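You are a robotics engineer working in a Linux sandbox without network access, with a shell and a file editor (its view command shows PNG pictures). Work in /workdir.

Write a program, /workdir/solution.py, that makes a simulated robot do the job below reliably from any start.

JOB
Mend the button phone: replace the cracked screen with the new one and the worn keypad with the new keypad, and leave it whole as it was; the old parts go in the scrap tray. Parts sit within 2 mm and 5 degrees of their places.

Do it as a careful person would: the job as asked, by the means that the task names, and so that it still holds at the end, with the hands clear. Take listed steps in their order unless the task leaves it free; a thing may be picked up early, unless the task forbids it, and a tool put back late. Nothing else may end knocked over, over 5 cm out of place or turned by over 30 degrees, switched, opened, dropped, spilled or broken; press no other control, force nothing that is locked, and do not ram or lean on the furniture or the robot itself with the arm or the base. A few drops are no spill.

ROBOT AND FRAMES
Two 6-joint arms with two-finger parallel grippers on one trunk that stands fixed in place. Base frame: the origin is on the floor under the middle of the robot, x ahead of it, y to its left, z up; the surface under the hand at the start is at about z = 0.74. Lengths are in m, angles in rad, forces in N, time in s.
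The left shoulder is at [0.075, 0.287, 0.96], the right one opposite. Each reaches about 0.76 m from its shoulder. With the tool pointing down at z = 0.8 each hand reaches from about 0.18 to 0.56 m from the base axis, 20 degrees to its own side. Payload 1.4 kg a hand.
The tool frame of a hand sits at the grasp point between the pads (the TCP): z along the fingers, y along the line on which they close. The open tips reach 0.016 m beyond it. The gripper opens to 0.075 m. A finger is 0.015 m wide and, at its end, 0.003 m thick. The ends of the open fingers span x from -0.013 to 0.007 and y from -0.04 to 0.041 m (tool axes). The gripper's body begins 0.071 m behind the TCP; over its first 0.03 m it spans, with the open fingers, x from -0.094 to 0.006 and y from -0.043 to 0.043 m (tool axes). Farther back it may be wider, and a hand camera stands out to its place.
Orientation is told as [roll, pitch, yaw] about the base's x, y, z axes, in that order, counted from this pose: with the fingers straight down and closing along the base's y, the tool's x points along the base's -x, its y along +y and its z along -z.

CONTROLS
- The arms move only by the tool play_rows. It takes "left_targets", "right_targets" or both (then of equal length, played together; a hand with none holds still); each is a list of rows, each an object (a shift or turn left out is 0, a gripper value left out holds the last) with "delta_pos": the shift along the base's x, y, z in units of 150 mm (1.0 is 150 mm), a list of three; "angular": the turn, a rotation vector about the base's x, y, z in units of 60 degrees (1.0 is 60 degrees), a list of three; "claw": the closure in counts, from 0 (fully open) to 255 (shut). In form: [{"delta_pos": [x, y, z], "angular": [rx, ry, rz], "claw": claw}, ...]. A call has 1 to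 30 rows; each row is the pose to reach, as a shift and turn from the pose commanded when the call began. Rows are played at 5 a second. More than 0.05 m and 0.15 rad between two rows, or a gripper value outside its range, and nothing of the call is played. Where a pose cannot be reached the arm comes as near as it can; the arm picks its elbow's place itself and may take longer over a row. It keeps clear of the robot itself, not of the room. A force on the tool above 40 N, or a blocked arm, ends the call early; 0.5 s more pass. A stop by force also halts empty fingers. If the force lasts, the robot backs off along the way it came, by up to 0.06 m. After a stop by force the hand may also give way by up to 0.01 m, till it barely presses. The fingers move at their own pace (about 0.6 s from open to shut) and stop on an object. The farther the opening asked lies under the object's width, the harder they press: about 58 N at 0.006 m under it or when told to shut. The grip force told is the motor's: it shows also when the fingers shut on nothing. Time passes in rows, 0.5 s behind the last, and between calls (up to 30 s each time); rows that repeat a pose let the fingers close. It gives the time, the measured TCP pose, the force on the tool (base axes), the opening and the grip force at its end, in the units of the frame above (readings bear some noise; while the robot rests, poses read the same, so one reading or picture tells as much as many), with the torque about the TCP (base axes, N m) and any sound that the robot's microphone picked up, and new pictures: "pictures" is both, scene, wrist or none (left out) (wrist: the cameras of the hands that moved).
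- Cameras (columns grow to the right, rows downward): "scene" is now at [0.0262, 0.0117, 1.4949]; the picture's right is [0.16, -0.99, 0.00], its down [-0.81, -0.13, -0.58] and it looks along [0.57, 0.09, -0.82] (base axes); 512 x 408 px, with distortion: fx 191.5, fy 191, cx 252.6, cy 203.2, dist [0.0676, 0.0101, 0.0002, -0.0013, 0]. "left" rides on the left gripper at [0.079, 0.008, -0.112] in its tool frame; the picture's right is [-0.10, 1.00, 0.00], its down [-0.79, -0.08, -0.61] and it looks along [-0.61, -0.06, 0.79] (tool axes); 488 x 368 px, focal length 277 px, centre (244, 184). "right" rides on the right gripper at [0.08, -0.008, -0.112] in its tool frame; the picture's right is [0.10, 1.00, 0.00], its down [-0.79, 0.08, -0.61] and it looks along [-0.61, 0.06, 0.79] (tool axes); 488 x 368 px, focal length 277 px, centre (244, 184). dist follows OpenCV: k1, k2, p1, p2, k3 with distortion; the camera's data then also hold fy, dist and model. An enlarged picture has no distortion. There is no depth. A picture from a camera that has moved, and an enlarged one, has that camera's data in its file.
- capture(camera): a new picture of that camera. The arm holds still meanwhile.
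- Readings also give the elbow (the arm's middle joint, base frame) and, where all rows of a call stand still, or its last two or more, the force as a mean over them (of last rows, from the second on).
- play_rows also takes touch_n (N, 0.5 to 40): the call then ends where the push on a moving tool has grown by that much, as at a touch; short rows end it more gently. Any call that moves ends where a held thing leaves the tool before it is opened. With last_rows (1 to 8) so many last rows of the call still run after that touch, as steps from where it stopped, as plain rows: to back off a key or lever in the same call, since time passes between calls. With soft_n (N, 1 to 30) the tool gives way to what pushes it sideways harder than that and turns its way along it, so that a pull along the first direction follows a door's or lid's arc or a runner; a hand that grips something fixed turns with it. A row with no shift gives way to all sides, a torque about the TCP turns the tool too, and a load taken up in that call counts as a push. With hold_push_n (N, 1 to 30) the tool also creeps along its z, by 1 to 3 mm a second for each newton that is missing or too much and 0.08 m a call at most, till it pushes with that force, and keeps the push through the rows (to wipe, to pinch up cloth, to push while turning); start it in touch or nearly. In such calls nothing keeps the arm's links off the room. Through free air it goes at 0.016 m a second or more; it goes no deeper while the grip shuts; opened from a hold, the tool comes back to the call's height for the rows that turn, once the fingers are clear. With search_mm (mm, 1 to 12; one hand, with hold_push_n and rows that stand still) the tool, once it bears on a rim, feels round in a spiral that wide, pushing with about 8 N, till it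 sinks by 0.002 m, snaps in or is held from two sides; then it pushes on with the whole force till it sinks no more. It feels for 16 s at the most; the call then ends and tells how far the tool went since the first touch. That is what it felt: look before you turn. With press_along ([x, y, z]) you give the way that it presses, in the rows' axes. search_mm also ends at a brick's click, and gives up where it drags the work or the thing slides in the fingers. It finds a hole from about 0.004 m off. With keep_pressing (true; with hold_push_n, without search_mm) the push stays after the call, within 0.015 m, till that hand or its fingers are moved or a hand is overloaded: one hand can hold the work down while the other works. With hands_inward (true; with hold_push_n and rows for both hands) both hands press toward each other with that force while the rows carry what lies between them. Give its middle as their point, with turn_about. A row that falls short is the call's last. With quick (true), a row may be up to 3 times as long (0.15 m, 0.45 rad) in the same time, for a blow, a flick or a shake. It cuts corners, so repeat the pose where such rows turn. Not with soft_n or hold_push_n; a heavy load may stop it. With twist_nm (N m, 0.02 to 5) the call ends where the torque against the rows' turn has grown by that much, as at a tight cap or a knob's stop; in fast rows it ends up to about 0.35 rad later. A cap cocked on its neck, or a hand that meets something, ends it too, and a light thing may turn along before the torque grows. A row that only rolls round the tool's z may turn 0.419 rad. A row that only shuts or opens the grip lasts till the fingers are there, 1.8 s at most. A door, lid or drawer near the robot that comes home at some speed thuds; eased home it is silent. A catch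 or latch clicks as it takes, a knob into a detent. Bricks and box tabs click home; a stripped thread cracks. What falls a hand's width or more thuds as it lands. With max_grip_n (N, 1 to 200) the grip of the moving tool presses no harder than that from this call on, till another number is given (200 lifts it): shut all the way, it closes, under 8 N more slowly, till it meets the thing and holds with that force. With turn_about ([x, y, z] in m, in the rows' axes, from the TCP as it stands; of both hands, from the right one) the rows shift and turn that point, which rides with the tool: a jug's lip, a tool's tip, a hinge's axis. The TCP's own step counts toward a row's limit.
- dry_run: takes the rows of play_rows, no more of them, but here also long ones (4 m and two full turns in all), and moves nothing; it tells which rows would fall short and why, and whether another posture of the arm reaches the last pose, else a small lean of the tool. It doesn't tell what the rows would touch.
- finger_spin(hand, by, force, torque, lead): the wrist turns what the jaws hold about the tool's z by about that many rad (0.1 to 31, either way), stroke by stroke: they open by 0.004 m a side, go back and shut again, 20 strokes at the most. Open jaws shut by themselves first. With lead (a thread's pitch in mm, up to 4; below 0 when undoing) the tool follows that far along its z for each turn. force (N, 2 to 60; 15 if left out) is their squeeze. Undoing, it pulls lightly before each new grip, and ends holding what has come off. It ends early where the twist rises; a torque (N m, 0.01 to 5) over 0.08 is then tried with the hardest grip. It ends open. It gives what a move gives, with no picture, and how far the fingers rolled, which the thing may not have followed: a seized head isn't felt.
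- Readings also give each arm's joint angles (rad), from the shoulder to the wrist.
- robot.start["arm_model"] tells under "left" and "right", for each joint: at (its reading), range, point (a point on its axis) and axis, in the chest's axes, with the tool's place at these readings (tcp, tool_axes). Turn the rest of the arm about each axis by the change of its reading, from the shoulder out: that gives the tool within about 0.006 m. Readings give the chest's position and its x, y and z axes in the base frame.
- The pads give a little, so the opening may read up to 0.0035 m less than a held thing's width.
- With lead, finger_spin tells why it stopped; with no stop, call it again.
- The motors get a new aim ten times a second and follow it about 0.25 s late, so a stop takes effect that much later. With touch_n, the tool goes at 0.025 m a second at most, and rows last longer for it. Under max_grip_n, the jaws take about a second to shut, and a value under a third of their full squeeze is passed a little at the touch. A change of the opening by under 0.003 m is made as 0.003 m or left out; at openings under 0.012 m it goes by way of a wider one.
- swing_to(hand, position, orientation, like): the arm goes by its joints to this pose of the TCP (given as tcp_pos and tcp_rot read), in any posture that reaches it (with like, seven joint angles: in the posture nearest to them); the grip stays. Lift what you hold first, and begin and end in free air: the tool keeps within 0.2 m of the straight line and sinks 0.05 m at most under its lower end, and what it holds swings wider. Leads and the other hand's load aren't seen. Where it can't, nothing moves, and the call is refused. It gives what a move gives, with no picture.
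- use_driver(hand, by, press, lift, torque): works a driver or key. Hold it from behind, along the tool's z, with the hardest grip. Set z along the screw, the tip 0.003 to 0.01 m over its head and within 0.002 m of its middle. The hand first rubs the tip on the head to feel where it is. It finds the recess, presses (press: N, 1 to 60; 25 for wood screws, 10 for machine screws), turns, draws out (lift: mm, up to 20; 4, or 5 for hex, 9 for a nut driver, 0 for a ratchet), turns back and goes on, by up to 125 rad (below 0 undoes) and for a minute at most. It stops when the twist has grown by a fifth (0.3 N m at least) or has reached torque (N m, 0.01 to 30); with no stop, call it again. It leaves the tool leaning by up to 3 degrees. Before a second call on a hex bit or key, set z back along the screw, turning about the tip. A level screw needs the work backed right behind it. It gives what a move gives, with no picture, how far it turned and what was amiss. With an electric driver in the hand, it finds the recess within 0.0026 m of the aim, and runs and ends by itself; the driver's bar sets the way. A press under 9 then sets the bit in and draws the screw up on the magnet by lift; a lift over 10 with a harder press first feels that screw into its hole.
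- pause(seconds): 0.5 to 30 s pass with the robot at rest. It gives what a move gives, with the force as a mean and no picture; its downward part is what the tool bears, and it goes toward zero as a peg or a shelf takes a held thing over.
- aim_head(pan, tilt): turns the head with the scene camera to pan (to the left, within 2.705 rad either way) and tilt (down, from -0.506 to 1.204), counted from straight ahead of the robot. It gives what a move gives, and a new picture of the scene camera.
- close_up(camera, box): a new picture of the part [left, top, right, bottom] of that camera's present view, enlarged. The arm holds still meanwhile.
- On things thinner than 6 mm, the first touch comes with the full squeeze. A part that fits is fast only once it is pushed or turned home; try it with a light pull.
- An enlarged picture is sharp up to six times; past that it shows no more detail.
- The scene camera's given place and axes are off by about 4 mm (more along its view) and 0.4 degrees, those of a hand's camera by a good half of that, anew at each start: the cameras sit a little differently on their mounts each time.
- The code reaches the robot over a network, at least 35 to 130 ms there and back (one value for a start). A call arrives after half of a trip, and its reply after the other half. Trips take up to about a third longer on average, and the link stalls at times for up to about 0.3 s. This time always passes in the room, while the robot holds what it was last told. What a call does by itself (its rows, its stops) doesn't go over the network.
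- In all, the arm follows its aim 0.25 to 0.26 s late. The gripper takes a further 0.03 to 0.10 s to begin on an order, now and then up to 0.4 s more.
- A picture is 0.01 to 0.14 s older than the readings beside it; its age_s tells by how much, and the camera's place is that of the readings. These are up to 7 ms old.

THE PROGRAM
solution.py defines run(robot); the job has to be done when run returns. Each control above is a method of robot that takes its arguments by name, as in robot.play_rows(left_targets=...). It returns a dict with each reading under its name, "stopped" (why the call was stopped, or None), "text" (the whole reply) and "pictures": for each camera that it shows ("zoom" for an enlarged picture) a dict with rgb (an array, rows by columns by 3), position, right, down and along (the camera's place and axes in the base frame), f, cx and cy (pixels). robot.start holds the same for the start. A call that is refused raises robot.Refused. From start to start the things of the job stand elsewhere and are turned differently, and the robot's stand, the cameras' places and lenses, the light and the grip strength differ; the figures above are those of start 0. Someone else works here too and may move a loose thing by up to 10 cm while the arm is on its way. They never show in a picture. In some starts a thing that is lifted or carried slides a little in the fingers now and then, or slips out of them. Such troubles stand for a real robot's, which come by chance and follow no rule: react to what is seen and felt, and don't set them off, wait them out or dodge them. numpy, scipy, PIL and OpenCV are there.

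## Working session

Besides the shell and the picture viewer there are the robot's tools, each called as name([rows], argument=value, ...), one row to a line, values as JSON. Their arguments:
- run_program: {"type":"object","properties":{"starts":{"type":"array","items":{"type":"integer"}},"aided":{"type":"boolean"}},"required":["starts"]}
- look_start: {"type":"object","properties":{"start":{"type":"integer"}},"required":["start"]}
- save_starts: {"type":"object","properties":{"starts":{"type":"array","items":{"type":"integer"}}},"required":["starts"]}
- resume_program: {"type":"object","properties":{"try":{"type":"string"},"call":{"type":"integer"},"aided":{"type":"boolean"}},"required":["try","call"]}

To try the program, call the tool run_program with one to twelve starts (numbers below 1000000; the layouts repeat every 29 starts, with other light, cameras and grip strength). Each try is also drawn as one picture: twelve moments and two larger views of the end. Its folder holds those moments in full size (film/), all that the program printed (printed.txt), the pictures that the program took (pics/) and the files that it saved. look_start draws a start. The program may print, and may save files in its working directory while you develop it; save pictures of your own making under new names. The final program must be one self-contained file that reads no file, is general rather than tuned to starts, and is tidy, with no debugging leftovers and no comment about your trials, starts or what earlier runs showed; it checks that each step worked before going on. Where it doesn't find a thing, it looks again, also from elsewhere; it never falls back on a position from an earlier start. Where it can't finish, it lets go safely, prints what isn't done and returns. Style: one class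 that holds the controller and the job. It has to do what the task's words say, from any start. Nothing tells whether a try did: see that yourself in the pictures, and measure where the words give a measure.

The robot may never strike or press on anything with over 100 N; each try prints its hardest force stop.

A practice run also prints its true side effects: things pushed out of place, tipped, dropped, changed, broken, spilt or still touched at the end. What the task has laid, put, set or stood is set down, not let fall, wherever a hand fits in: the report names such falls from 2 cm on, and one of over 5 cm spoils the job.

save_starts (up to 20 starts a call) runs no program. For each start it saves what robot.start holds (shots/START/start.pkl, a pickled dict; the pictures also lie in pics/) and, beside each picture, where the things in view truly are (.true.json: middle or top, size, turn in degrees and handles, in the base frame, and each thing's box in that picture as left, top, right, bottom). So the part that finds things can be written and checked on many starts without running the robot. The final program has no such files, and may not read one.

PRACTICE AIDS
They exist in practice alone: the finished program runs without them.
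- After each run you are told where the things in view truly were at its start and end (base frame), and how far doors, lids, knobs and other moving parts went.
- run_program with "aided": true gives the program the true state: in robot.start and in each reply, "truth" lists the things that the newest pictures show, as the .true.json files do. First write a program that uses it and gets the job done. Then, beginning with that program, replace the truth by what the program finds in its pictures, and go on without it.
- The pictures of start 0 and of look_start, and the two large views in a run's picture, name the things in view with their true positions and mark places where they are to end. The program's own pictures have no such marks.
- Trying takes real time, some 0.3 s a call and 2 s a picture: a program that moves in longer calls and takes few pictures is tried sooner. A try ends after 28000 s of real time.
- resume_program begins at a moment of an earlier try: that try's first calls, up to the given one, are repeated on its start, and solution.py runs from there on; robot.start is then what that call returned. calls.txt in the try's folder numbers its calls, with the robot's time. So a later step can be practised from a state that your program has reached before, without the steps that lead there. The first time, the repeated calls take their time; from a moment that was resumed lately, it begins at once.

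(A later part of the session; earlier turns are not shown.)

```bash
cd /workdir; ls; wc -l src/*; sed -n 1,430p src/f_job.py
```

```text
P.json
P2.json
__pycache__
audit.py
ba.py
base0.py
cal.pkl
core1.py
dev.py
drops.py
ed.py
exp.py
ins.py
items.pkl
kp.pkl
lib.py
mk.sh
mont.py
old
ov.py
pics
pm.py
pm2.py
res.py
rs.py
runs
shots
snap.py
solution.py
solution_v3_final.py
src
src_v1
src_v2
src_v3
start0
t1.py
t10.py
t11.py
t12.py
t13.py
t14.py
t15.py
t16.py
t17.py
t18.py
t19.py
t2.py
t20.py
t21.py
t22.py
t3.py
t4.py
t5.py
t6.py
t7.py
t8.py
t9.py
tdrop.py
tplan.py
tray.pkl
v
   12 src/a_head.py
   64 src/b_model.py
   50 src/c_geom.py
  308 src/d_vision.py
   77 src/e_kin.py
  839 src/f_job.py
  110 src/z_debug.py
 1460 total


# ---------------------------------------------------------------- the job

AREA_CENTRE, AREA_SPAN = np.array([440.0, -20.0, TABLE]), (270, 470)
TRAVEL_HEIGHT = TABLE + 45
SCREEN_SEAT, KEYPAD_SEAT, SHELL_SEAT = pose(26, 0, BOARD), pose(-26, 0, BOARD), pose(0, 0, BOARD)
LEVEL = [np.eye(4)]
TILTS = [moved(np.eye(4), turn=(tilt * np.cos(way), tilt * np.sin(way), 0))
         for tilt, count in ((0.27, 6), (0.58, 10), (0.88, 12)) for way in np.arange(count) * 2 * np.pi / count]
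CERTAIN = 1.55
EITHER_WAY = {"good": 1, "yaws": (0, np.pi)}
CLOSE_SEARCH, WIDE_SEARCH = [(2, 0.015, 0.72)], [(6, 0.04, 0.8)] + 3 * [(10, 0.05, 0.8)]


def make_thing(name, models, seat=None, squeeze=20, likely=1.25):
    """Something on the bench. A part has a seat in the phone and a second model, which shows it face down.

    A match in a picture counts from the score likely on."""
    body = next(solid for solid in models[0] if solid.step)
    flip = pose(z=max(solid.top for solid in models[0]), roll=np.pi)
    return SimpleNamespace(name=name, models=models, seat=seat, squeeze=squeeze, likely=likely, flip=flip,
                           long=body.long, wide=body.wide, high=body.top, pose=None, face=0, fitted=False,
                           installed=False, spare=None, missed=[])


def footprint(thing, margin=0.0, count=2):
    """A grid of points on the underside of a thing and margin mm beyond it."""
    x, y = np.linspace(-1, 1, count) * (np.array([[thing.long], [thing.wide]]) / 2 + margin)
    return np.array(list(product(x, y, [0])))


class PhoneMender:
    """Controls the two arms by their cameras and does the job. A step that fails raises RuntimeError."""

    def __init__(self, robot):
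        self.robot, self.reading, self.heard = robot, robot.start, ""
        self.bench = self.tray_spot = None
        self.hands = [self.make_hand("left", 1), self.make_hand("right", -1)]
        self.phone = make_thing("phone", [HOLDER])
        self.tray = make_thing("scrap tray", [TRAY])
        self.mat = make_thing("parts mat", [MAT])
        self.old_screen = make_thing("cracked screen", [SCREEN, SCREEN_BACK], SCREEN_SEAT)
        self.old_keypad = make_thing("worn keypad", [WORN_KEYPAD, WORN_KEYPAD_BACK], KEYPAD_SEAT)
        self.screen = make_thing("new screen", [SCREEN, SCREEN_BACK], SCREEN_SEAT)
        self.keypad = make_thing("new keypad", [NEW_KEYPAD, NEW_KEYPAD_BACK], KEYPAD_SEAT)
        self.shell = make_thing("front shell", [SHELL, SHELL_BACK], SHELL_SEAT, squeeze=40, likely=1.05)
        self.parts = [self.old_screen, self.screen, self.old_keypad, self.keypad, self.shell]
        self.things = [self.phone, self.tray, self.mat] + self.parts
        self.old_screen.fitted = self.old_keypad.fitted = self.shell.fitted = True

    def make_hand(self, name, side):
        """The state of an arm: fix corrects its readings, mount is its pose in its camera, held that of its load."""
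        hand = SimpleNamespace(name=name, side=side, chain=make_chain(self.reading, name), fix=np.zeros(6), load=None,
                               held=None, lens=make_view(self.reading["pictures"][name]), parked=False,
                               calibrated=False, home=pose(270, 400 * side, TABLE + 220, 0.3 * side) @ DOWN)
        hand.command = self.read(hand)
        hand.mount = inverse(hand.lens.camera) @ hand.command
        return hand

    def other_hand(self, hand):
        return next(other for other in self.hands if other is not hand)

    # ------------------------------------------------------------ readings

    def call(self, control, **arguments):
        """Uses one of the robot's controls and keeps its readings and what it heard."""
        try:
            reply = getattr(self.robot, control)(**arguments)
        except self.robot.Refused as refusal:
            raise RuntimeError(f"{control} was refused: {refusal}") from refusal
        self.reading = {**self.reading, **reply}
        self.heard += "".join(line for line in reply["text"].splitlines() if line.startswith("heard"))
        return reply

    def read(self, hand):
        position, angles = self.reading[hand.name + "_tcp_pos"], self.reading[hand.name + "_tcp_rot"]
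        return pose(*np.multiply(position, 1000), *angles[::-1]) @ DOWN @ TIPS

    def tool(self, hand):
        return moved(self.read(hand), hand.fix[:3], hand.fix[3:])

    def width(self, hand):
        return 1000 * self.reading[hand.name + "_width"]

    def push(self, hand):
        return self.reading[hand.name + "_wrist_force"][2]

    def joints_for(self, hand, tool, near=None):
        near = np.delete(self.reading[hand.name + "_joint angles"], 2) if near is None else near
        joints = solve_joints(hand.chain, tool, near)
        if joints is None:
            raise RuntimeError(f"the {hand.name} hand cannot reach there")
        return joints

    # ------------------------------------------------------------ motion

    def swing(self, hand, tool):
        """Goes to a pose by the joints, which also leaves no doubt about what the arm's command is."""
        tcp = tool @ inverse(TIPS) @ DOWN
        try:
            reply = self.call("swing_to", hand=hand.name, position=(tcp[:3, 3] / 1000).tolist(),
                              orientation=Rotation.from_matrix(tcp[:3, :3]).as_euler("xyz").tolist(),
                              like=list(self.reading[hand.name + "_joint angles"]))
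        except RuntimeError:
            path = np.linspace(self.joints_for(hand, hand.command), self.joints_for(hand, tool), 12)
            self.play(hand, [forward(hand.chain, joints)[0] for joints in path])
        else:
            self.follow(hand, tool, reply["stopped"])

    def play(self, hand, commands, width=None, step=25, **options):
        """Commands these poses one after the other, in rows of at most step mm."""
        path = []
        for start, end in zip([hand.command] + commands, commands):
            path += straight_path(start, end, step)
        for first in range(0, len(path), 30):
            rows = []
            for command in path[first:first + 30]:
                change = difference(command @ inverse(TIPS), hand.command @ inverse(TIPS))
                rows.append({"delta_pos": (change[:3] / 150).tolist(), "angular": (change[3:] * 3 / np.pi).tolist()})
                if width is not None:
                    rows[-1]["claw"] = round(255 * (1 - min(width, 75) / 75))
            self.follow(hand, command, self.call("play_rows", **{hand.name + "_targets": rows}, **options)["stopped"])

    def follow(self, hand, command, stopped):
        """Notes where a move has left the hand and its load, and whether it went well."""
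        hand.command, hand.parked = self.read(hand) if stopped else command, False
        part = hand.load
        if part:
            part.pose = self.tool(hand) @ hand.held
            if self.width(hand) < part.wide - 6:
                hand.load = None
                raise RuntimeError(f"the {part.name} slipped out of the fingers")
        if stopped:
            raise RuntimeError(f"the {hand.name} hand was {stopped}")

    def move(self, hand, *goals, **options):
        """Takes the hand along straight lines; each joint's command leads by what friction holds it back."""
        stops = [self.read(hand)] + [moved(goal, -hand.fix[:3], -hand.fix[3:]) for goal in goals]
        joints, commands = self.joints_for(hand, stops[0]), []
        for start, end in zip(stops, stops[1:]):
            for tool in straight_path(start, end, 18):
                joints, before = self.joints_for(hand, tool, joints), joints
                commands.append(forward(hand.chain, joints + JOINT_LAG * np.tanh((joints - before) / 0.002))[0])
        self.play(hand, commands + commands[-1:], **options)

    def nudge(self, hand, goal):
        """A small correction by elbow and wrist alone, while friction holds the base and the shoulder."""
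        joints = self.joints_for(hand, self.read(hand))
        lag = np.clip(self.joints_for(hand, hand.command) - joints, -0.025, 0.025)[2:]
        weights = np.array([1, 1, 1, 30, 30, 30])
        step = np.linalg.lstsq(weights[:, None] * forward(hand.chain, joints)[1][:, 2:],
                               weights * difference(goal, self.tool(hand)), rcond=None)[0]
        lead = np.sign(step) * np.maximum(np.sign(step) * lag, 0.8 * JOINT_LAG[2:])
        joints[2:] += 0.7 * step + np.where(np.abs(step) > 0.001, lead, lag)
        self.play(hand, [forward(hand.chain, joints)[0]] * 2, step=2)

    def is_at(self, hand, goal, across, height):
        miss = difference(goal, self.tool(hand))
        return length(miss[:2]) < across and abs(miss[2]) < height

    def settle(self, hand, goal, across, height):
        """Nudges the hand to a goal, and moves it there afresh if that has turned the wrist too far."""
        for _ in range(8):
            if length(difference(goal, self.tool(hand))[3:]) > 0.05:
                self.move(hand, goal @ pose(z=-1))
            elif not self.is_at(hand, goal, across, height):
                self.nudge(hand, goal)

    def press(self, hand, force):
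        """Loads the soft joints so that the hand, which is in touch, pushes straight down with this force."""
        joints = self.joints_for(hand, self.read(hand))
        joints = joints - force * forward(hand.chain, joints)[1][2] / JOINT_STIFFNESS
        self.play(hand, [forward(hand.chain, joints)[0]] * 2, step=8)

    def lowest(self, hand, tool):
        """The height of the lowest point of the fingers and their load, with the hand at this pose."""
        points = apply(hand.held, footprint(hand.load)) if hand.load else [(0, -40, 0), (0, 40, 0)]
        return min(tool[2, 3], *apply(tool, points)[:, 2])

    def rise(self, hand, height=TRAVEL_HEIGHT):
        tool = self.tool(hand)
        lift = height - self.lowest(hand, tool)
        if lift > 4:
            self.move(hand, moved(tool, (0, 0, 4)), moved(tool, (0, 0, lift)))

    def park(self, hand):
        if not hand.parked:
            self.rise(hand, TABLE + 90)
            self.swing(hand, hand.home)
            hand.parked = True

    def travel(self, hand, goal, **options):
        """Takes the hand to a goal above everything on the bench, with the other hand out of the way."""
        self.park(self.other_hand(hand))
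        self.rise(hand)
        lift = max(TRAVEL_HEIGHT - self.lowest(hand, goal), 0)
        self.move(hand, moved(goal, (0, 0, lift)), **options)
        self.swing(hand, hand.command)
        if lift > 2:
            self.move(hand, goal)

    # ------------------------------------------------------------ seeing

    def model_of(self, thing):
        fitted = [part for part in self.parts if part.fitted and thing is self.phone]
        return sum((shifted(part.models[0], *part.seat[:3, 3]) for part in fitted), thing.models[thing.face])

    def others(self, thing):
        """The other things whose places are known; fitted parts count with the phone."""
        return [other for other in self.things if other is not thing and other.pose is not None and not other.fitted]

    def scene(self, view, thing, place):
        """The thing at a place and the parts that may hide it, as the camera sees them, and its index among them."""
        near = [(other, other.pose) for other in self.others(thing)
                if other.seat is not None and length((other.pose - place)[:2, 3]) < 85]
        things = sorted(near + [(thing, place)], key=lambda pair: pair[1][2, 3])
        return ([(self.model_of(other), inverse(view.camera) @ where) for other, where in things],
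                [other is thing for other, _ in things].index(True))

    def zoom(self, camera, lens, points):
        """An enlarged picture of these points, which are given in the camera's frame."""
        size, pixels = np.array(lens.rgb.shape[1::-1]), project(lens, points)
        low, high = pixels.min(axis=0).clip(0, size), pixels.max(axis=0).clip(0, size)
        extent = np.floor(size * max(*(high - low) / size, 0.17))
        corner = np.floor(np.clip((low + high - extent) / 2, 0, size - extent))
        reply = self.call("close_up", camera=camera, box=np.r_[corner, corner + extent].astype(int).tolist())
        return make_view(reply["pictures"]["zoom"])

    def look(self, hand, place, points):
        """A picture from the hand's camera of these points at a place."""
        camera = self.tool(hand) @ inverse(hand.mount)
        view = self.zoom(hand.name, hand.lens, apply(inverse(camera) @ place, points))
        view.camera, view.fingers = camera, [apply(hand.mount, piece) for piece in finger_pieces(self.width(hand))]
        return view

    def look_at(self, hand, thing, margin):
        return self.look(hand, thing.pose, footprint(thing, margin))

    def overview(self):
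        """The whole working area from the head, with both arms out of the way."""
        for hand in self.hands:
            self.park(hand)
        way = AREA_CENTRE - make_view(self.robot.start["pictures"]["scene"]).camera[:3, 3]
        lens = make_view(self.call("aim_head", pan=0.0, tilt=float(np.arctan2(-way[2], way[0])))["pictures"]["scene"])
        halves = [np.c_[(CORNERS + (0, side)) * AREA_SPAN / (1, 2), np.zeros(4)] + AREA_CENTRE for side in (-1, 1)]
        views = [self.zoom("scene", lens, apply(inverse(lens.camera), half)) for half in halves]
        self.bench = stitched(views, AREA_CENTRE, np.add(AREA_SPAN, 50))
        return self.bench

    def grounded(self, view, part, place):
        """A part's pose, slid along the line of sight until it rests on something."""
        ray = place[:3, 3] - view.camera[:3, 3]
        shifts = np.outer(TABLE + np.arange(0, 42) - place[2, 3], ray / ray[2])
        gaps = self.clearance(apply(place, footprint(part, -6, 7)) + shifts[:, None], part).min(axis=1)
        return moved(place, shifts[np.argmax(gaps > -0.5)])

    def best_match(self, view, thing, centre, span, yaws, tilts):
        """The best score and pose for a thing within span of centre, leaving out the places of other parts."""
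        loose, best = thing.seat is not None, (0.0, None)
        stiffness = firmness((4, 4, 4 if view.fingers else 1), 0.1 if loose else (0.02, 0.02, 0.1),
                             view.camera[:3, :3].T)
        taken = [part.pose for part in self.parts if loose and part is not thing and part.pose is not None
                 and abs(part.long - thing.long) < 10]
        turns = [tilt @ pose(yaw=yaw) for tilt in tilts for yaw in yaws]
        for place, likeness in candidates(view, self.model_of(thing), centre, span, turns, 4 + len(tilts) // 2,
                                          1 + thing.long / 60):
            for reaches in ((8, 5), (5, 3, 2)):
                place = self.grounded(view, thing, place) if loose else place
                placed, score = fit(view, *self.scene(view, thing, place), stiffness, reaches)
                place = view.camera @ placed
            score += likeness - 2 * max(hue_miss(view, *self.scene(view, thing, place)) - 0.3, 0)
            if score > best[0] and all(length((place - other)[:2, 3]) > 14 for other in taken):
                best = score, place if loose else standing(place)
        return best

    def spot(self, view, thing, centre, span, yaws=None):
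        """Looks for a thing within span of centre, a part also leaning or face down; notes its pose if it is there."""
        if yaws is None:
            yaws = np.radians(np.arange(-180, 180, 10 if thing.long < 100 else 6))
        ways = product((0, 1), (LEVEL, TILTS)) if thing.seat is not None and max(span) < 200 else [(0, LEVEL)]
        best, found = thing.likely, (thing.face, thing.pose)
        for thing.face, tilts in ways:
            score, place = self.best_match(view, thing, centre, span, yaws, tilts)
            if score > (max(best, 1.45) if thing.face else best):
                best, found = score, (thing.face, place)
            if best > CERTAIN:
                break
        thing.face, thing.pose = found
        return best > thing.likely

    def spot_again(self, view, thing):
        """Looks for a thing about where it was, a part also turned by quarters."""
        if thing.pose is None:
            return False
        turns = np.add.outer([0] if thing.seat is None else [0, 90, 180, 270], np.arange(-12, 13, 4)).ravel()
        return self.spot(view, thing, thing.pose[:3, 3], (24, 24), yaw_of(thing.pose) + np.radians(turns))

    def search(self, *needed):
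        """Finds everything that is loose anew. What is needed and not seen by the head, the hands look for."""
        view, lost = self.overview(), []
        for group in ([self.tray, self.mat], [part for part in self.parts if not part.fitted]):
            gone = [thing for thing in group if not (self.spot_again(view, thing) or self.spot_in_tray(view, thing))]
            lost += [thing.name for thing in gone if not self.spot_anywhere(view, thing)]
        for thing in needed:
            if thing.name in lost:
                self.search_by_hand(thing)

    def spot_in_tray(self, view, thing):
        """Looks for an old part in the tray by its colour, however it lies there."""
        if self.tray.pose is None or (thing is not self.old_screen and thing is not self.old_keypad):
            return False
        floor = apply(self.tray.pose @ pose(z=8), footprint(self.tray, -8, 40))
        red, blue = sample(hues_against_bench(view.rgb), project(view, apply(inverse(view.camera), floor))[None])[0].T
        shows = (red < 0.9) & ((blue < -0.4) if thing is self.old_keypad else (red > 0.12) & (blue > -0.15))
        if shows.mean() < (0.03 if self.in_tray(thing) else 0.09):
            return False
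        thing.pose = pose(*np.median(floor[shows], axis=0)[:2], TABLE + 4)
        return True

    def spot_anywhere(self, view, thing):
        near = thing.pose is not None and self.spot(view, thing, np.r_[thing.pose[:2, 3], TABLE], (130, 130))
        return near or self.spot(view, thing, AREA_CENTRE, AREA_SPAN)

    def search_by_hand(self, thing):
        places = [pose(*AREA_CENTRE + (x, y, 0)) for y in (0, -220, 220) for x in (-80, 80)]
        if thing.pose is not None:
            places.insert(0, pose(*thing.pose[:2, 3], TABLE))
        for place in places:
            hand = self.hands_by_distance(place)[0]
            goal = self.vantage(hand, place, 90)
            if goal is not None:
                self.travel(hand, goal, width=75)
                if self.spot(self.look(hand, place, footprint(thing, 110)), thing, place[:3, 3], (115, 115)):
                    return
        raise RuntimeError(f"the {thing.name} was not found")

    def sight(self, view, thing, shift, turn, good=0.72, yaws=(0,)):
        """The pose of a thing in a picture, where it is known within about shift and turn of one of these yaws."""
        placed, score = max((track(view, *self.scene(view, thing, thing.pose @ pose(yaw=yaw)), shift, turn, good)
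                             for yaw in yaws), key=lambda found: found[1])
        if score < 0.5:
            raise RuntimeError(f"the {thing.name} is not where it was")
        return view.camera @ placed

    def register(self, hand, view, searches=CLOSE_SEARCH):
        """Corrects the hand's pose by the phone, which stands fixed. A poor fit is the start of the next search."""
        for shift, turn, good in searches:
            placed, score = track(view, *self.scene(view, self.phone, self.phone.pose), shift, turn, good)
            view.camera = self.phone.pose @ inverse(placed)
            if hand.load:
                hand.load.pose = view.camera @ hand.mount @ hand.held
            if score > good:
                break
        if score < 0.5:
            raise RuntimeError(f"the {hand.name} camera does not show the phone")
        hand.fix = difference(view.camera @ hand.mount, self.read(hand))

    def measure_load(self, hand, view, **options):
        hand.load.pose = self.sight(view, hand.load, 2.5, 0.05, **options)
        hand.held = inverse(self.tool(hand)) @ hand.load.pose

    def calibrate(self, hand):
        """Finds, once, how the camera sits on the hand from the fingertips, and where the hand is from the phone."""
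        for x, y in ((-30, 0), (-60, 25), (-60, -25)):
            goal = None if hand.calibrated else self.vantage(hand, self.phone.pose @ pose(x, y), 80)
            if goal is None:
                continue
            self.travel(hand, goal, width=75)
            mount, pieces = hand.mount, finger_pieces(self.width(hand))
            corners = apply(inverse(self.tool(hand)) @ self.phone.pose, footprint(self.phone, 5))
            view = self.look(hand, self.tool(hand), np.vstack([corners] + pieces[:2]))
            for reach in (36, 20, 12, 6, 3, 2):
                edges = finger_edges(view, mount, self.width(hand))
                mount, agree = adjust(view, edges, mount, hand.mount, firmness(2.5, 0.005), reach)
            if agree.mean() > 0.6:
                hand.mount, view.camera = mount, self.tool(hand) @ inverse(mount)
                view.fingers = [apply(mount, piece) for piece in pieces]
                self.register(hand, view, WIDE_SEARCH)
                hand.calibrated = True
        if not hand.calibrated:
            raise RuntimeError(f"the {hand.name} camera does not show its fingertips")

    # ------------------------------------------------------------ planning

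    def clearance(self, points, part=None):
        """How far each point lies above the bench and what is known to be on it, leaving out a part."""
        gaps = points[..., 2] - TABLE
        for thing in self.others(part):
            x, y, z = np.moveaxis(apply(inverse(thing.pose), points), -1, 0)
            tops = np.full(z.shape, -np.inf)
            for solid in self.model_of(thing):
                tops[(np.abs(x - solid.x) < solid.long / 2) & (np.abs(y - solid.y) < solid.wide / 2)] = solid.top
            gaps = np.minimum(gaps, z - tops)
        return gaps

    def bend(self, hand, tool):
        """The elbow's angle with the hand at this pose; 0 where the hand's body is not free or a joint has no room."""
        body = apply(tool, HAND_BODY)
        if np.any((body[:, 0] < TRUNK_FRONT) & (body[:, 2] < TRUNK_TOP)) or self.clearance(body, hand.load).min() < 4:
            return 0.0
        joints = solve_joints(hand.chain, tool)
        if joints is None or np.any(np.abs(joints - hand.chain.limits.T) < JOINT_ROOM):
            return 0.0
        return joints[2]

    def reaches(self, hand, tool):
        """Whether the hand gets to this pose and to the air above it."""
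        return self.bend(hand, tool) > 0 and self.bend(hand, moved(tool, (0, 0, TABLE + 100 - tool[2, 3]))) > 0

    def hands_by_distance(self, place):
        return sorted(self.hands, key=lambda hand: length(hand.chain.points[0] - place[:3, 3]))

    def vantage(self, hand, place, height):
        """A pose from which the hand looks down on a place, or None."""
        goals = (place @ grip_pose(lean, height) for lean in np.arange(0.15, 0.78, 0.06))
        return next((goal for goal in goals if self.reaches(hand, goal)), None)

    def bench_place(self, hand, part, grip):
        """Where a part in this grip can be laid on bare bench, turned as nearly like the phone as may be, or None."""
        for yaw in (0, 0.6, -0.6, 1.2, -1.2, 1.8, -1.8):
            place = part.spare @ pose(yaw=yaw)
            if self.reaches(hand, place @ grip):
                return place
        return None

    def tray_place(self, hand, part, grip):
        """Where a part in this grip can be laid in the tray, or None."""
        spot = apply(self.tray.pose, self.tray_spot)
        x, y, _ = spot - hand.chain.points[0]
```

```bash
cd /workdir; sed -n 430,900p src/f_job.py
```

```text
        x, y, _ = spot - hand.chain.points[0]
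        place = pose(*spot, np.arctan2(y, x) - yaw_of(grip))
        return place if self.reaches(hand, place @ grip) else None

    def seat_place(self, hand, part, grip):
        """The part's seat, if it can be put in there in this grip, in good view and with a steady arm, else None."""
        place = self.phone.pose @ part.seat
        height = apply(grip, [(TIP_CORNER, 0, 0), (-TIP_CORNER, 0, 0)])[:, 2].min()
        square = grip[1, 1] > 0.98 and grip[2, 2] < -0.78 and abs(grip[0, 3]) < 16 and -1 < height < part.high - 1.2
        return place if square and not part.face and self.bend(hand, place @ grip) > 0.9 else None

    def free_tray_spot(self, part):
        """The end of the tray for a part: away from the other old part, else from the robot, and within reach."""
        other = self.old_keypad if part is self.old_screen else self.old_screen
        away = apply(inverse(self.tray.pose), other.pose[:3, 3] * self.in_tray(other))[0]
        for x in np.copysign(34, away) * np.array([-1, 0, 1]):
            if any(self.vantage(hand, pose(*apply(self.tray.pose, (x, 0, 4))), 0) is not None for hand in self.hands):
                return x, 0, 4
        raise RuntimeError("the scrap tray is out of reach")

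    def free_spot(self, part):
        """A pose on bare bench, on the robot's side of the phone, with room for a part and the fingers."""
        view = self.bench
        taken = np.linalg.norm(hues_against_bench(view.rgb), axis=-1) > 0.22
        taken = cv2.morphologyEx(taken.astype(np.uint8), cv2.MORPH_OPEN, np.ones((3, 3)))
        for thing, margin, value in [(part, 12, 0)] + [(other, 0, 1) for other in self.others(part)]:
            fill(taken, project(view, apply(inverse(view.camera) @ thing.pose, footprint(thing, margin))), value)
        rows, columns = np.nonzero(cv2.dilate(taken, np.ones((96, max(int(part.long) + 30, 90)))) == 0)
        if not len(rows):
            raise RuntimeError("there is no room on the bench")
        spots = (np.c_[columns, rows] - view.centre) * (1, -1) + view.camera[:2, 3]
        wish = apply(self.phone.pose, (-135, 90 if part is self.shell else 0, 0))[:2]
        costs = np.linalg.norm(spots - wish, axis=1) + 2 * np.maximum(TRUNK_FRONT + 145 - spots[:, 0], 0)
        return pose(*spots[costs.argmin()], TABLE, yaw_of(self.phone.pose))

    def grips_on(self, part):
        """The grips on a part, the best first: plain ones with room for the fingers and a free view for the camera."""
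        grips, low = [], 1.8 if part is self.shell else 1.2
        for quarter, lean, along, higher, slack in product(range(4), np.arange(-0.3, 0.8, 0.06), (0, 1, -1), (0, 1),
                                                           (18, 10, 5)):
            size, extent = (part.long, part.wide) if quarter % 2 else (part.wide, part.long)
            if size + slack < 75:
                tool = (pose(yaw=quarter * np.pi / 2) @ pose(along * (0.4 * extent - 9))
                        @ grip_pose(lean, low + higher * (part.high - 2.6 - low)))
                cost = (abs(lean - 0.18) + 3 * max(lean - 0.54, 0) + 0.5 * (quarter > 0) + 0.8 * abs(along)
                        + 0.4 * higher + 4 / slack)
                grips.append(SimpleNamespace(tool=tool, size=size, opening=size + slack, quarter=quarter,
                                             posture=(quarter, lean, along), cost=cost))
        sweeps = np.array([apply(part.pose @ grip.tool, finger_sweep(grip.size, grip.opening)) for grip in grips])
        corners = footprint(part) + (0, 0, part.high)
        sights = np.array([np.linspace(corners, apply(grip.tool, EYE), 30)[1:10] for grip in grips])
        hidden = self.clearance(apply(part.pose, sights), part).min(axis=(1, 2)) < 0
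        for grip, gap, blind in zip(grips, self.clearance(sweeps, part).min(axis=1), hidden):
            grip.cost += 1.5 * max(-gap, 0) + 1.5 * blind + 2 * part.missed.count(grip.quarter)
        return sorted(grips, key=lambda grip: grip.cost)

    def choose_grip(self, part, destination):
        """The best hand and grip for a part. It should also reach the destination, and with the elbow well bent."""
        best, choice, tried = np.inf, None, set()
        for grip in self.grips_on(part):
            if grip.cost >= best or grip.posture in tried:
                continue
            tried.add(grip.posture)
            for hand in self.hands_by_distance(part.pose):
                if self.reaches(hand, part.pose @ grip.tool):
                    place = destination(hand, part, grip.tool)
                    bend = min(self.bend(hand, end @ grip.tool) for end in (part.pose, place) if end is not None)
                    cost = grip.cost + 3 * (place is None) + max(1.2 - bend, 0)
                    if cost < best:
                        best, choice = cost, (hand, grip)
        if choice is None:
            raise RuntimeError(f"the {part.name} is out of reach")
        return choice

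    def meeting(self, giver, taker):
        """Where in the air a load that is held face down can change hands: its upright pose and the taker's grip."""
        part, grips = giver.load, []
        given = inverse(giver.held @ part.flip)
        for quarter, along, lean in product(range(4), (0, 0.33, -0.33), (0, 0.3)):
            size, extent = (part.long, part.wide) if quarter % 2 else (part.wide, part.long)
            grip = pose(yaw=quarter * np.pi / 2) @ pose(along * extent) @ grip_pose(lean, -1.5)
            crosswise = abs(grip[:3, 1] @ given[:3, 1]) < 0.5
            if size < 60 and (along == 0 if crosswise else length((grip - given)[:2, 3]) > 30):
                if self.bench_place(taker, part, grip) is not None:
                    grips.append(grip)
        best, choice = 0.2, None
        for y, yaw in product((0, 60, 120), np.arange(24) * np.pi / 12):
            place = pose(450, giver.side * y, TABLE + 200, roll=giver.side * np.pi / 2) @ pose(yaw=yaw)
            first = joint_room(giver.chain, place @ given)
            for grip in grips if first > best else []:
                room = min(first, joint_room(taker.chain, place @ grip),
                           joint_room(taker.chain, place @ pose(z=40) @ grip))
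                if room > best:
                    best, choice = room, (place, grip)
        if choice is None:
            raise RuntimeError(f"the {part.name} cannot be turned over in this grip")
        return choice

    # ------------------------------------------------------------ handling parts

    def approach(self, part, destination):
        """Brings an open hand over a part, wherever that lies by now; gives the hand and the grip."""
        hand, grip = self.choose_grip(part, destination)
        for attempt in range(5):
            self.calibrate(hand)
            goal = part.pose @ grip.tool
            self.travel(hand, moved(goal, (0, 0, max(TRAVEL_HEIGHT - self.lowest(hand, goal), 24))), width=75)
            if length((part.pose - self.phone.pose)[:2, 3]) < 90:
                self.register(hand, self.look_at(hand, self.phone, 0), WIDE_SEARCH)
            seen = part.fitted or self.spot_again(self.look_at(hand, part, 30), part)
            if not seen:
                self.search(part)
                if length((part.pose @ grip.tool - goal)[:2, 3]) < 15:
                    part.missed.append(grip.quarter)
            elif attempt > 1:
                return hand, grip
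            before, (hand, grip) = hand, self.choose_grip(part, destination)
            if seen and hand is before and length(difference(part.pose @ grip.tool, goal)[3:]) < 0.3:
                return hand, grip
        raise RuntimeError(f"the {part.name} is not where it was")

    def line_up(self, hand, part, grip, gap):
        """Brings the open fingers to gap mm above the grip, by the hand's camera."""
        aim, enough = ((2, 2.5), (4, 5)) if gap else ((0.8, 0.5), (1.5, 0.7))
        self.move(hand, part.pose @ pose(z=gap + 1) @ grip.tool, width=grip.opening)
        for _ in range(4):
            self.settle(hand, part.pose @ pose(z=gap) @ grip.tool, *aim)
            view = self.look_at(hand, part, 20)
            if part.fitted:
                self.register(hand, view)
            else:
                part.pose = self.sight(view, part, 3.0, 0.03)
            if self.is_at(hand, part.pose @ pose(z=gap) @ grip.tool, *enough):
                return

    def grasp(self, hand, part, grip):
        """Shuts the fingers on the part, anew if they miss it or come to hold it too high or too low."""
        self.line_up(hand, part, grip, 11)
        for allowed in (1.3, 1.6, 4):
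            self.line_up(hand, part, grip, 0)
            self.shut(hand, part.squeeze)
            if -3.5 < self.width(hand) - grip.size < 1.5 and self.is_at(hand, part.pose @ grip.tool, 6, allowed):
                hand.load, hand.held = part, inverse(self.tool(hand)) @ part.pose
                hand.held[1, 3] = 0
                return
            self.play(hand, [hand.command] * 3, width=grip.opening)
        raise RuntimeError(f"the fingers missed the {part.name}")

    def pick(self, part, destination):
        """Grips a part by two sides and lifts it; gives the hand that holds it."""
        part.spare = self.free_spot(part)
        hand, grip = self.approach(part, destination)
        part.missed.append(grip.quarter)
        self.grasp(hand, part, grip)
        if part is self.shell:
            self.pull_off(hand)
        part.fitted = False
        self.rise(hand, self.lowest(hand, self.tool(hand)) + 13)
        self.measure_load(hand, self.look_at(hand, part, 12), **EITHER_WAY)
        part.missed.clear()
        return hand

    def fetch(self, part, destination):
        """Takes a part in a grip that suits its destination, turning it over or laying it down anew as needed."""
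        for _ in range(4):
            hand = self.pick(part, destination)
            if destination(hand, part, inverse(hand.held)) is not None:
                return hand
            self.set_down(self.turn_over(hand) if part.face else hand, self.bench_place)
        raise RuntimeError(f"no good grip was found on the {part.name}")

    def turn_over(self, giver):
        """Passes a load that is held face down to the other hand, which takes it from the front; gives that hand."""
        part, taker = giver.load, self.other_hand(giver)
        place, grip = self.meeting(giver, taker)
        self.calibrate(taker)
        self.park(taker)
        self.play(taker, [taker.command] * 3, width=75)
        self.rise(giver, TABLE + 120)
        self.swing(giver, place @ inverse(giver.held @ part.flip))
        part.pose, part.face = part.pose @ part.flip, 0
        try:
            self.swing(taker, moved(part.pose @ pose(z=40) @ grip, -taker.fix[:3], -taker.fix[3:]))
            for gap in (12, 0):
                part.pose = self.sight(self.look_at(taker, part, 25), part, 10, 0.06, **EITHER_WAY)
                turn = pose(yaw=np.pi * (part.pose[:3, 0] @ place[:3, 0] < 0))
                self.move(taker, part.pose @ turn @ pose(z=gap) @ grip)
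            self.shut(taker, part.squeeze)
            if self.width(taker) < part.wide - 3.5:
                raise RuntimeError(f"the fingers missed the {part.name}")
            giver.load, taker.load, taker.held = None, part, inverse(self.tool(taker)) @ part.pose
        finally:
            part.face = int(giver.load is part)
            self.draw_back(taker if part.face else giver)
        self.measure_load(taker, self.look_at(taker, part, 12), **EITHER_WAY)
        return taker

    def draw_back(self, hand):
        """Opens a hand and draws it back from the other one, and takes both out of the way."""
        self.play(hand, [hand.command] * 4 + [hand.command @ pose(z=-45)], width=75)
        self.park(hand)
        self.park(self.other_hand(hand))

    def shut(self, hand, squeeze):
        """Shuts the fingers and waits until they have stopped."""
        for _ in range(5):
            before = self.width(hand)
            self.play(hand, [hand.command] * 2, width=0, max_grip_n=squeeze)
            if abs(self.width(hand) - before) < 0.5 and self.reading[hand.name + "_finger_force"] > 2:
                return

    def pull_off(self, hand):
        start = self.read(hand)[2, 3]
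        for _ in range(20):
            self.play(hand, [moved(hand.command, (0, 0, 4))] * 2)
            if self.read(hand)[2, 3] > start + 5 - 0.16 * self.push(hand):
                return
        raise RuntimeError("the shell does not come off")

    def release(self, hand):
        hand.load = None
        self.play(hand, [hand.command] * 4, width=self.width(hand) + 18)
        self.rise(hand, self.tool(hand)[2, 3] + 18)

    def lay_down(self, hand):
        """Goes down until something bears the hand, eases off so that the fingers drag nothing along, and lets go."""
        for _ in range(25):
            self.play(hand, [moved(hand.command, (0, 0, -4))] * 2)
            if self.push(hand) > 2 and (self.read(hand) - hand.command)[2, 3] > 7:
                self.press(hand, 0)
                self.nudge(hand, moved(self.tool(hand), (0, 0, 1.5)))
                self.release(hand)
                return
        raise RuntimeError("nothing was felt under the hand")

    def carry(self, hand, destination, height):
        """Takes the load to this height over its destination."""
        place = destination(hand, hand.load, inverse(hand.held))
        if place is None:
            raise RuntimeError(f"the {hand.load.name} needs another grip")
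        self.travel(hand, place @ pose(z=height) @ inverse(hand.held))

    def set_down(self, hand, destination):
        part = hand.load
        self.carry(hand, destination, 8)
        self.lay_down(hand)
        if not self.spot_again(self.look_at(hand, part, 30), part):
            self.search(part)

    def misfit(self, part):
        """How far a part is from its seat: across, upward in the mean and upward at its highest corner."""
        offsets = apply(inverse(self.phone.pose @ part.seat) @ part.pose, footprint(part)) - footprint(part)
        return np.linalg.norm(offsets[:, :2], axis=1).max(), offsets[:, 2].mean(), offsets[:, 2].max()

    def observe(self, hand, searches=CLOSE_SEARCH):
        """Measures how the load sits in the fingers and where the hand is over the phone."""
        view = self.look_at(hand, hand.load, 25)
        self.measure_load(hand, view)
        self.register(hand, view, searches)

    def insert(self, hand):
        """Lines the load up over its seat and lowers it in; tells whether it went in.

        It aims a little short, since the soft wrist yields outward as the load touches."""
        part = hand.load

        def over(height):
            return self.phone.pose @ part.seat @ pose(-0.45, 0.15 * hand.side, height) @ inverse(hand.held)

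        high, low = (11.5, 4.5) if part is self.shell else (8, 3.6)
        for _ in range(3):
            self.move(hand, over(high))
            self.observe(hand)
            if self.is_at(hand, over(high), 2, 2.5) and length(difference(over(high), self.tool(hand))[3:]) < 0.012:
                break
        self.settle(hand, over(high - 1), 0.8, 1.5)
        for _ in range(4):
            self.settle(hand, over(low), 0.35, 0.7)
            self.observe(hand)
            if self.is_at(hand, over(low), 0.55, 1.0):
                break
        for height in (1, -0.5, -1):
            self.nudge(hand, over(height))
        self.press(hand, 4)
        self.observe(hand)
        across, up, _ = self.misfit(part)
        return 2 * across + up < 3.7

    def snap_home(self, hand):
        """Pushes the shell down until it snaps, and eases off gently."""
        force = 4
        while force < 32 and not self.snapped():
            force += 5
            self.press(hand, force)
        for less in range(force - 5, 5, -5):
            self.press(hand, less)

    def snapped(self):
        return self.heard.rfind("snap") > self.heard.rfind("pop")

    def sits(self, hand, part):
        """Looks whether a part under the hand lies in its seat; if so, it counts with the phone from now on."""
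        if self.misfit(part)[0] < 10:
            view = self.look_at(hand, part, 25)
            self.register(hand, view)
            part.pose = self.sight(view, part, 2.0, 0.03)
        across, up, highest = self.misfit(part)
        if across < 1.6 and up < 1 and highest < 1.6 and (part is not self.shell or self.snapped()):
            part.pose, part.fitted, part.installed = self.phone.pose @ part.seat, True, True
        return part.fitted

    def in_tray(self, part):
        x, y, z = (inverse(self.tray.pose) @ part.pose)[:3, 3]
        return abs(x) < self.tray.long / 2 - 16 and abs(y) < self.tray.wide / 2 - 16 and z < 16

    # ------------------------------------------------------------ the steps

    def survey(self):
        if self.phone.pose is None and not self.spot_anywhere(self.overview(), self.phone):
            self.search_by_hand(self.phone)
        for part in (self.old_screen, self.old_keypad, self.shell):
            part.pose = self.phone.pose @ part.seat
        self.search(self.tray, self.screen, self.keypad)

    def take_off(self, part):
        if length((part.pose - self.phone.pose)[:2, 3]) < 125:
            self.set_down(self.pick(part, self.bench_place), self.bench_place)

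    def scrap(self, part):
        if not self.in_tray(part):
            self.tray_spot = self.free_tray_spot(part)
            hand = self.fetch(part, self.tray_place)
            self.carry(hand, self.tray_place, 40)
            self.tray.pose = standing(self.sight(self.look_at(hand, self.tray, 10), self.tray, 8, 0.03, good=0.95))
            self.set_down(hand, self.tray_place)
        if not self.in_tray(part):
            raise RuntimeError(f"the {part.name} is not in the tray")

    def install(self, part):
        hand = self.fetch(part, self.seat_place)
        self.carry(hand, self.seat_place, 18)
        self.observe(hand, WIDE_SEARCH)
        self.heard = ""
        if not any(self.insert(hand) for _ in range(4)):
            raise RuntimeError(f"the {part.name} does not go in")
        if part is self.shell:
            self.snap_home(hand)
        self.press(hand, 4 if part is self.shell else 0.5)
        self.release(hand)
        if not self.sits(hand, part):
            raise RuntimeError(f"the {part.name} does not sit in its place")

    def check_tray(self):
        self.search(self.tray, self.old_screen, self.old_keypad)
        self.scrap(self.old_screen)
        self.scrap(self.old_keypad)

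    def free_hands(self):
        """Lays down whatever is held, on the bench if that can be reached, and takes the arms out of the way."""
        for hand in self.hands:
            if hand.load and not hand.load.fitted and self.bench_place(hand, hand.load, inverse(hand.held)) is not None:
                self.set_down(hand, self.bench_place)
            elif hand.load:
                self.lay_down(hand)
        for hand in self.hands:
            self.park(hand)

    def recover(self, part):
        """Finds a part anew after a mishap, and makes sure that the new parts fitted before it are still in."""
        part.fitted = False
        self.search(part)
        for other in (self.screen, self.keypad):
            if other.installed:
                self.take_off(part)
                other.fitted = False
                if not self.sits(self.approach(other, self.seat_place)[0], other):
                    self.install(other)

    def attempt(self, step, *parts):
        """Does a step; after a mishap it frees the hands, looks where things are and tries again."""
        for number in range(8):
            try:
                if number:
                    self.free_hands()
                if number and parts:
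                    self.recover(*parts)
                step(*parts)
                return True
            except RuntimeError as mishap:
                print(f"Mishap: {mishap}")
        return False

    def mend(self):
        steps = [("finding the phone, the tray and the new parts", self.survey),
                 ("taking the front shell off", self.take_off, self.shell),
                 ("scrapping the cracked screen", self.scrap, self.old_screen),
                 ("scrapping the worn keypad", self.scrap, self.old_keypad),
                 ("fitting the new screen", self.install, self.screen),
                 ("fitting the new keypad", self.install, self.keypad),
                 ("snapping the front shell on", self.install, self.shell),
                 ("checking that the old parts lie in the tray", self.check_tray)]
        while steps and self.attempt(*steps[0][1:]):
            del steps[0]
        if not self.attempt(self.free_hands):
            steps.append(("taking the hands clear",))
        print("Not done: " + "; ".join(step[0] for step in steps) if steps else "The phone is mended.")


def run(robot):
    PhoneMender(robot).mend()
```

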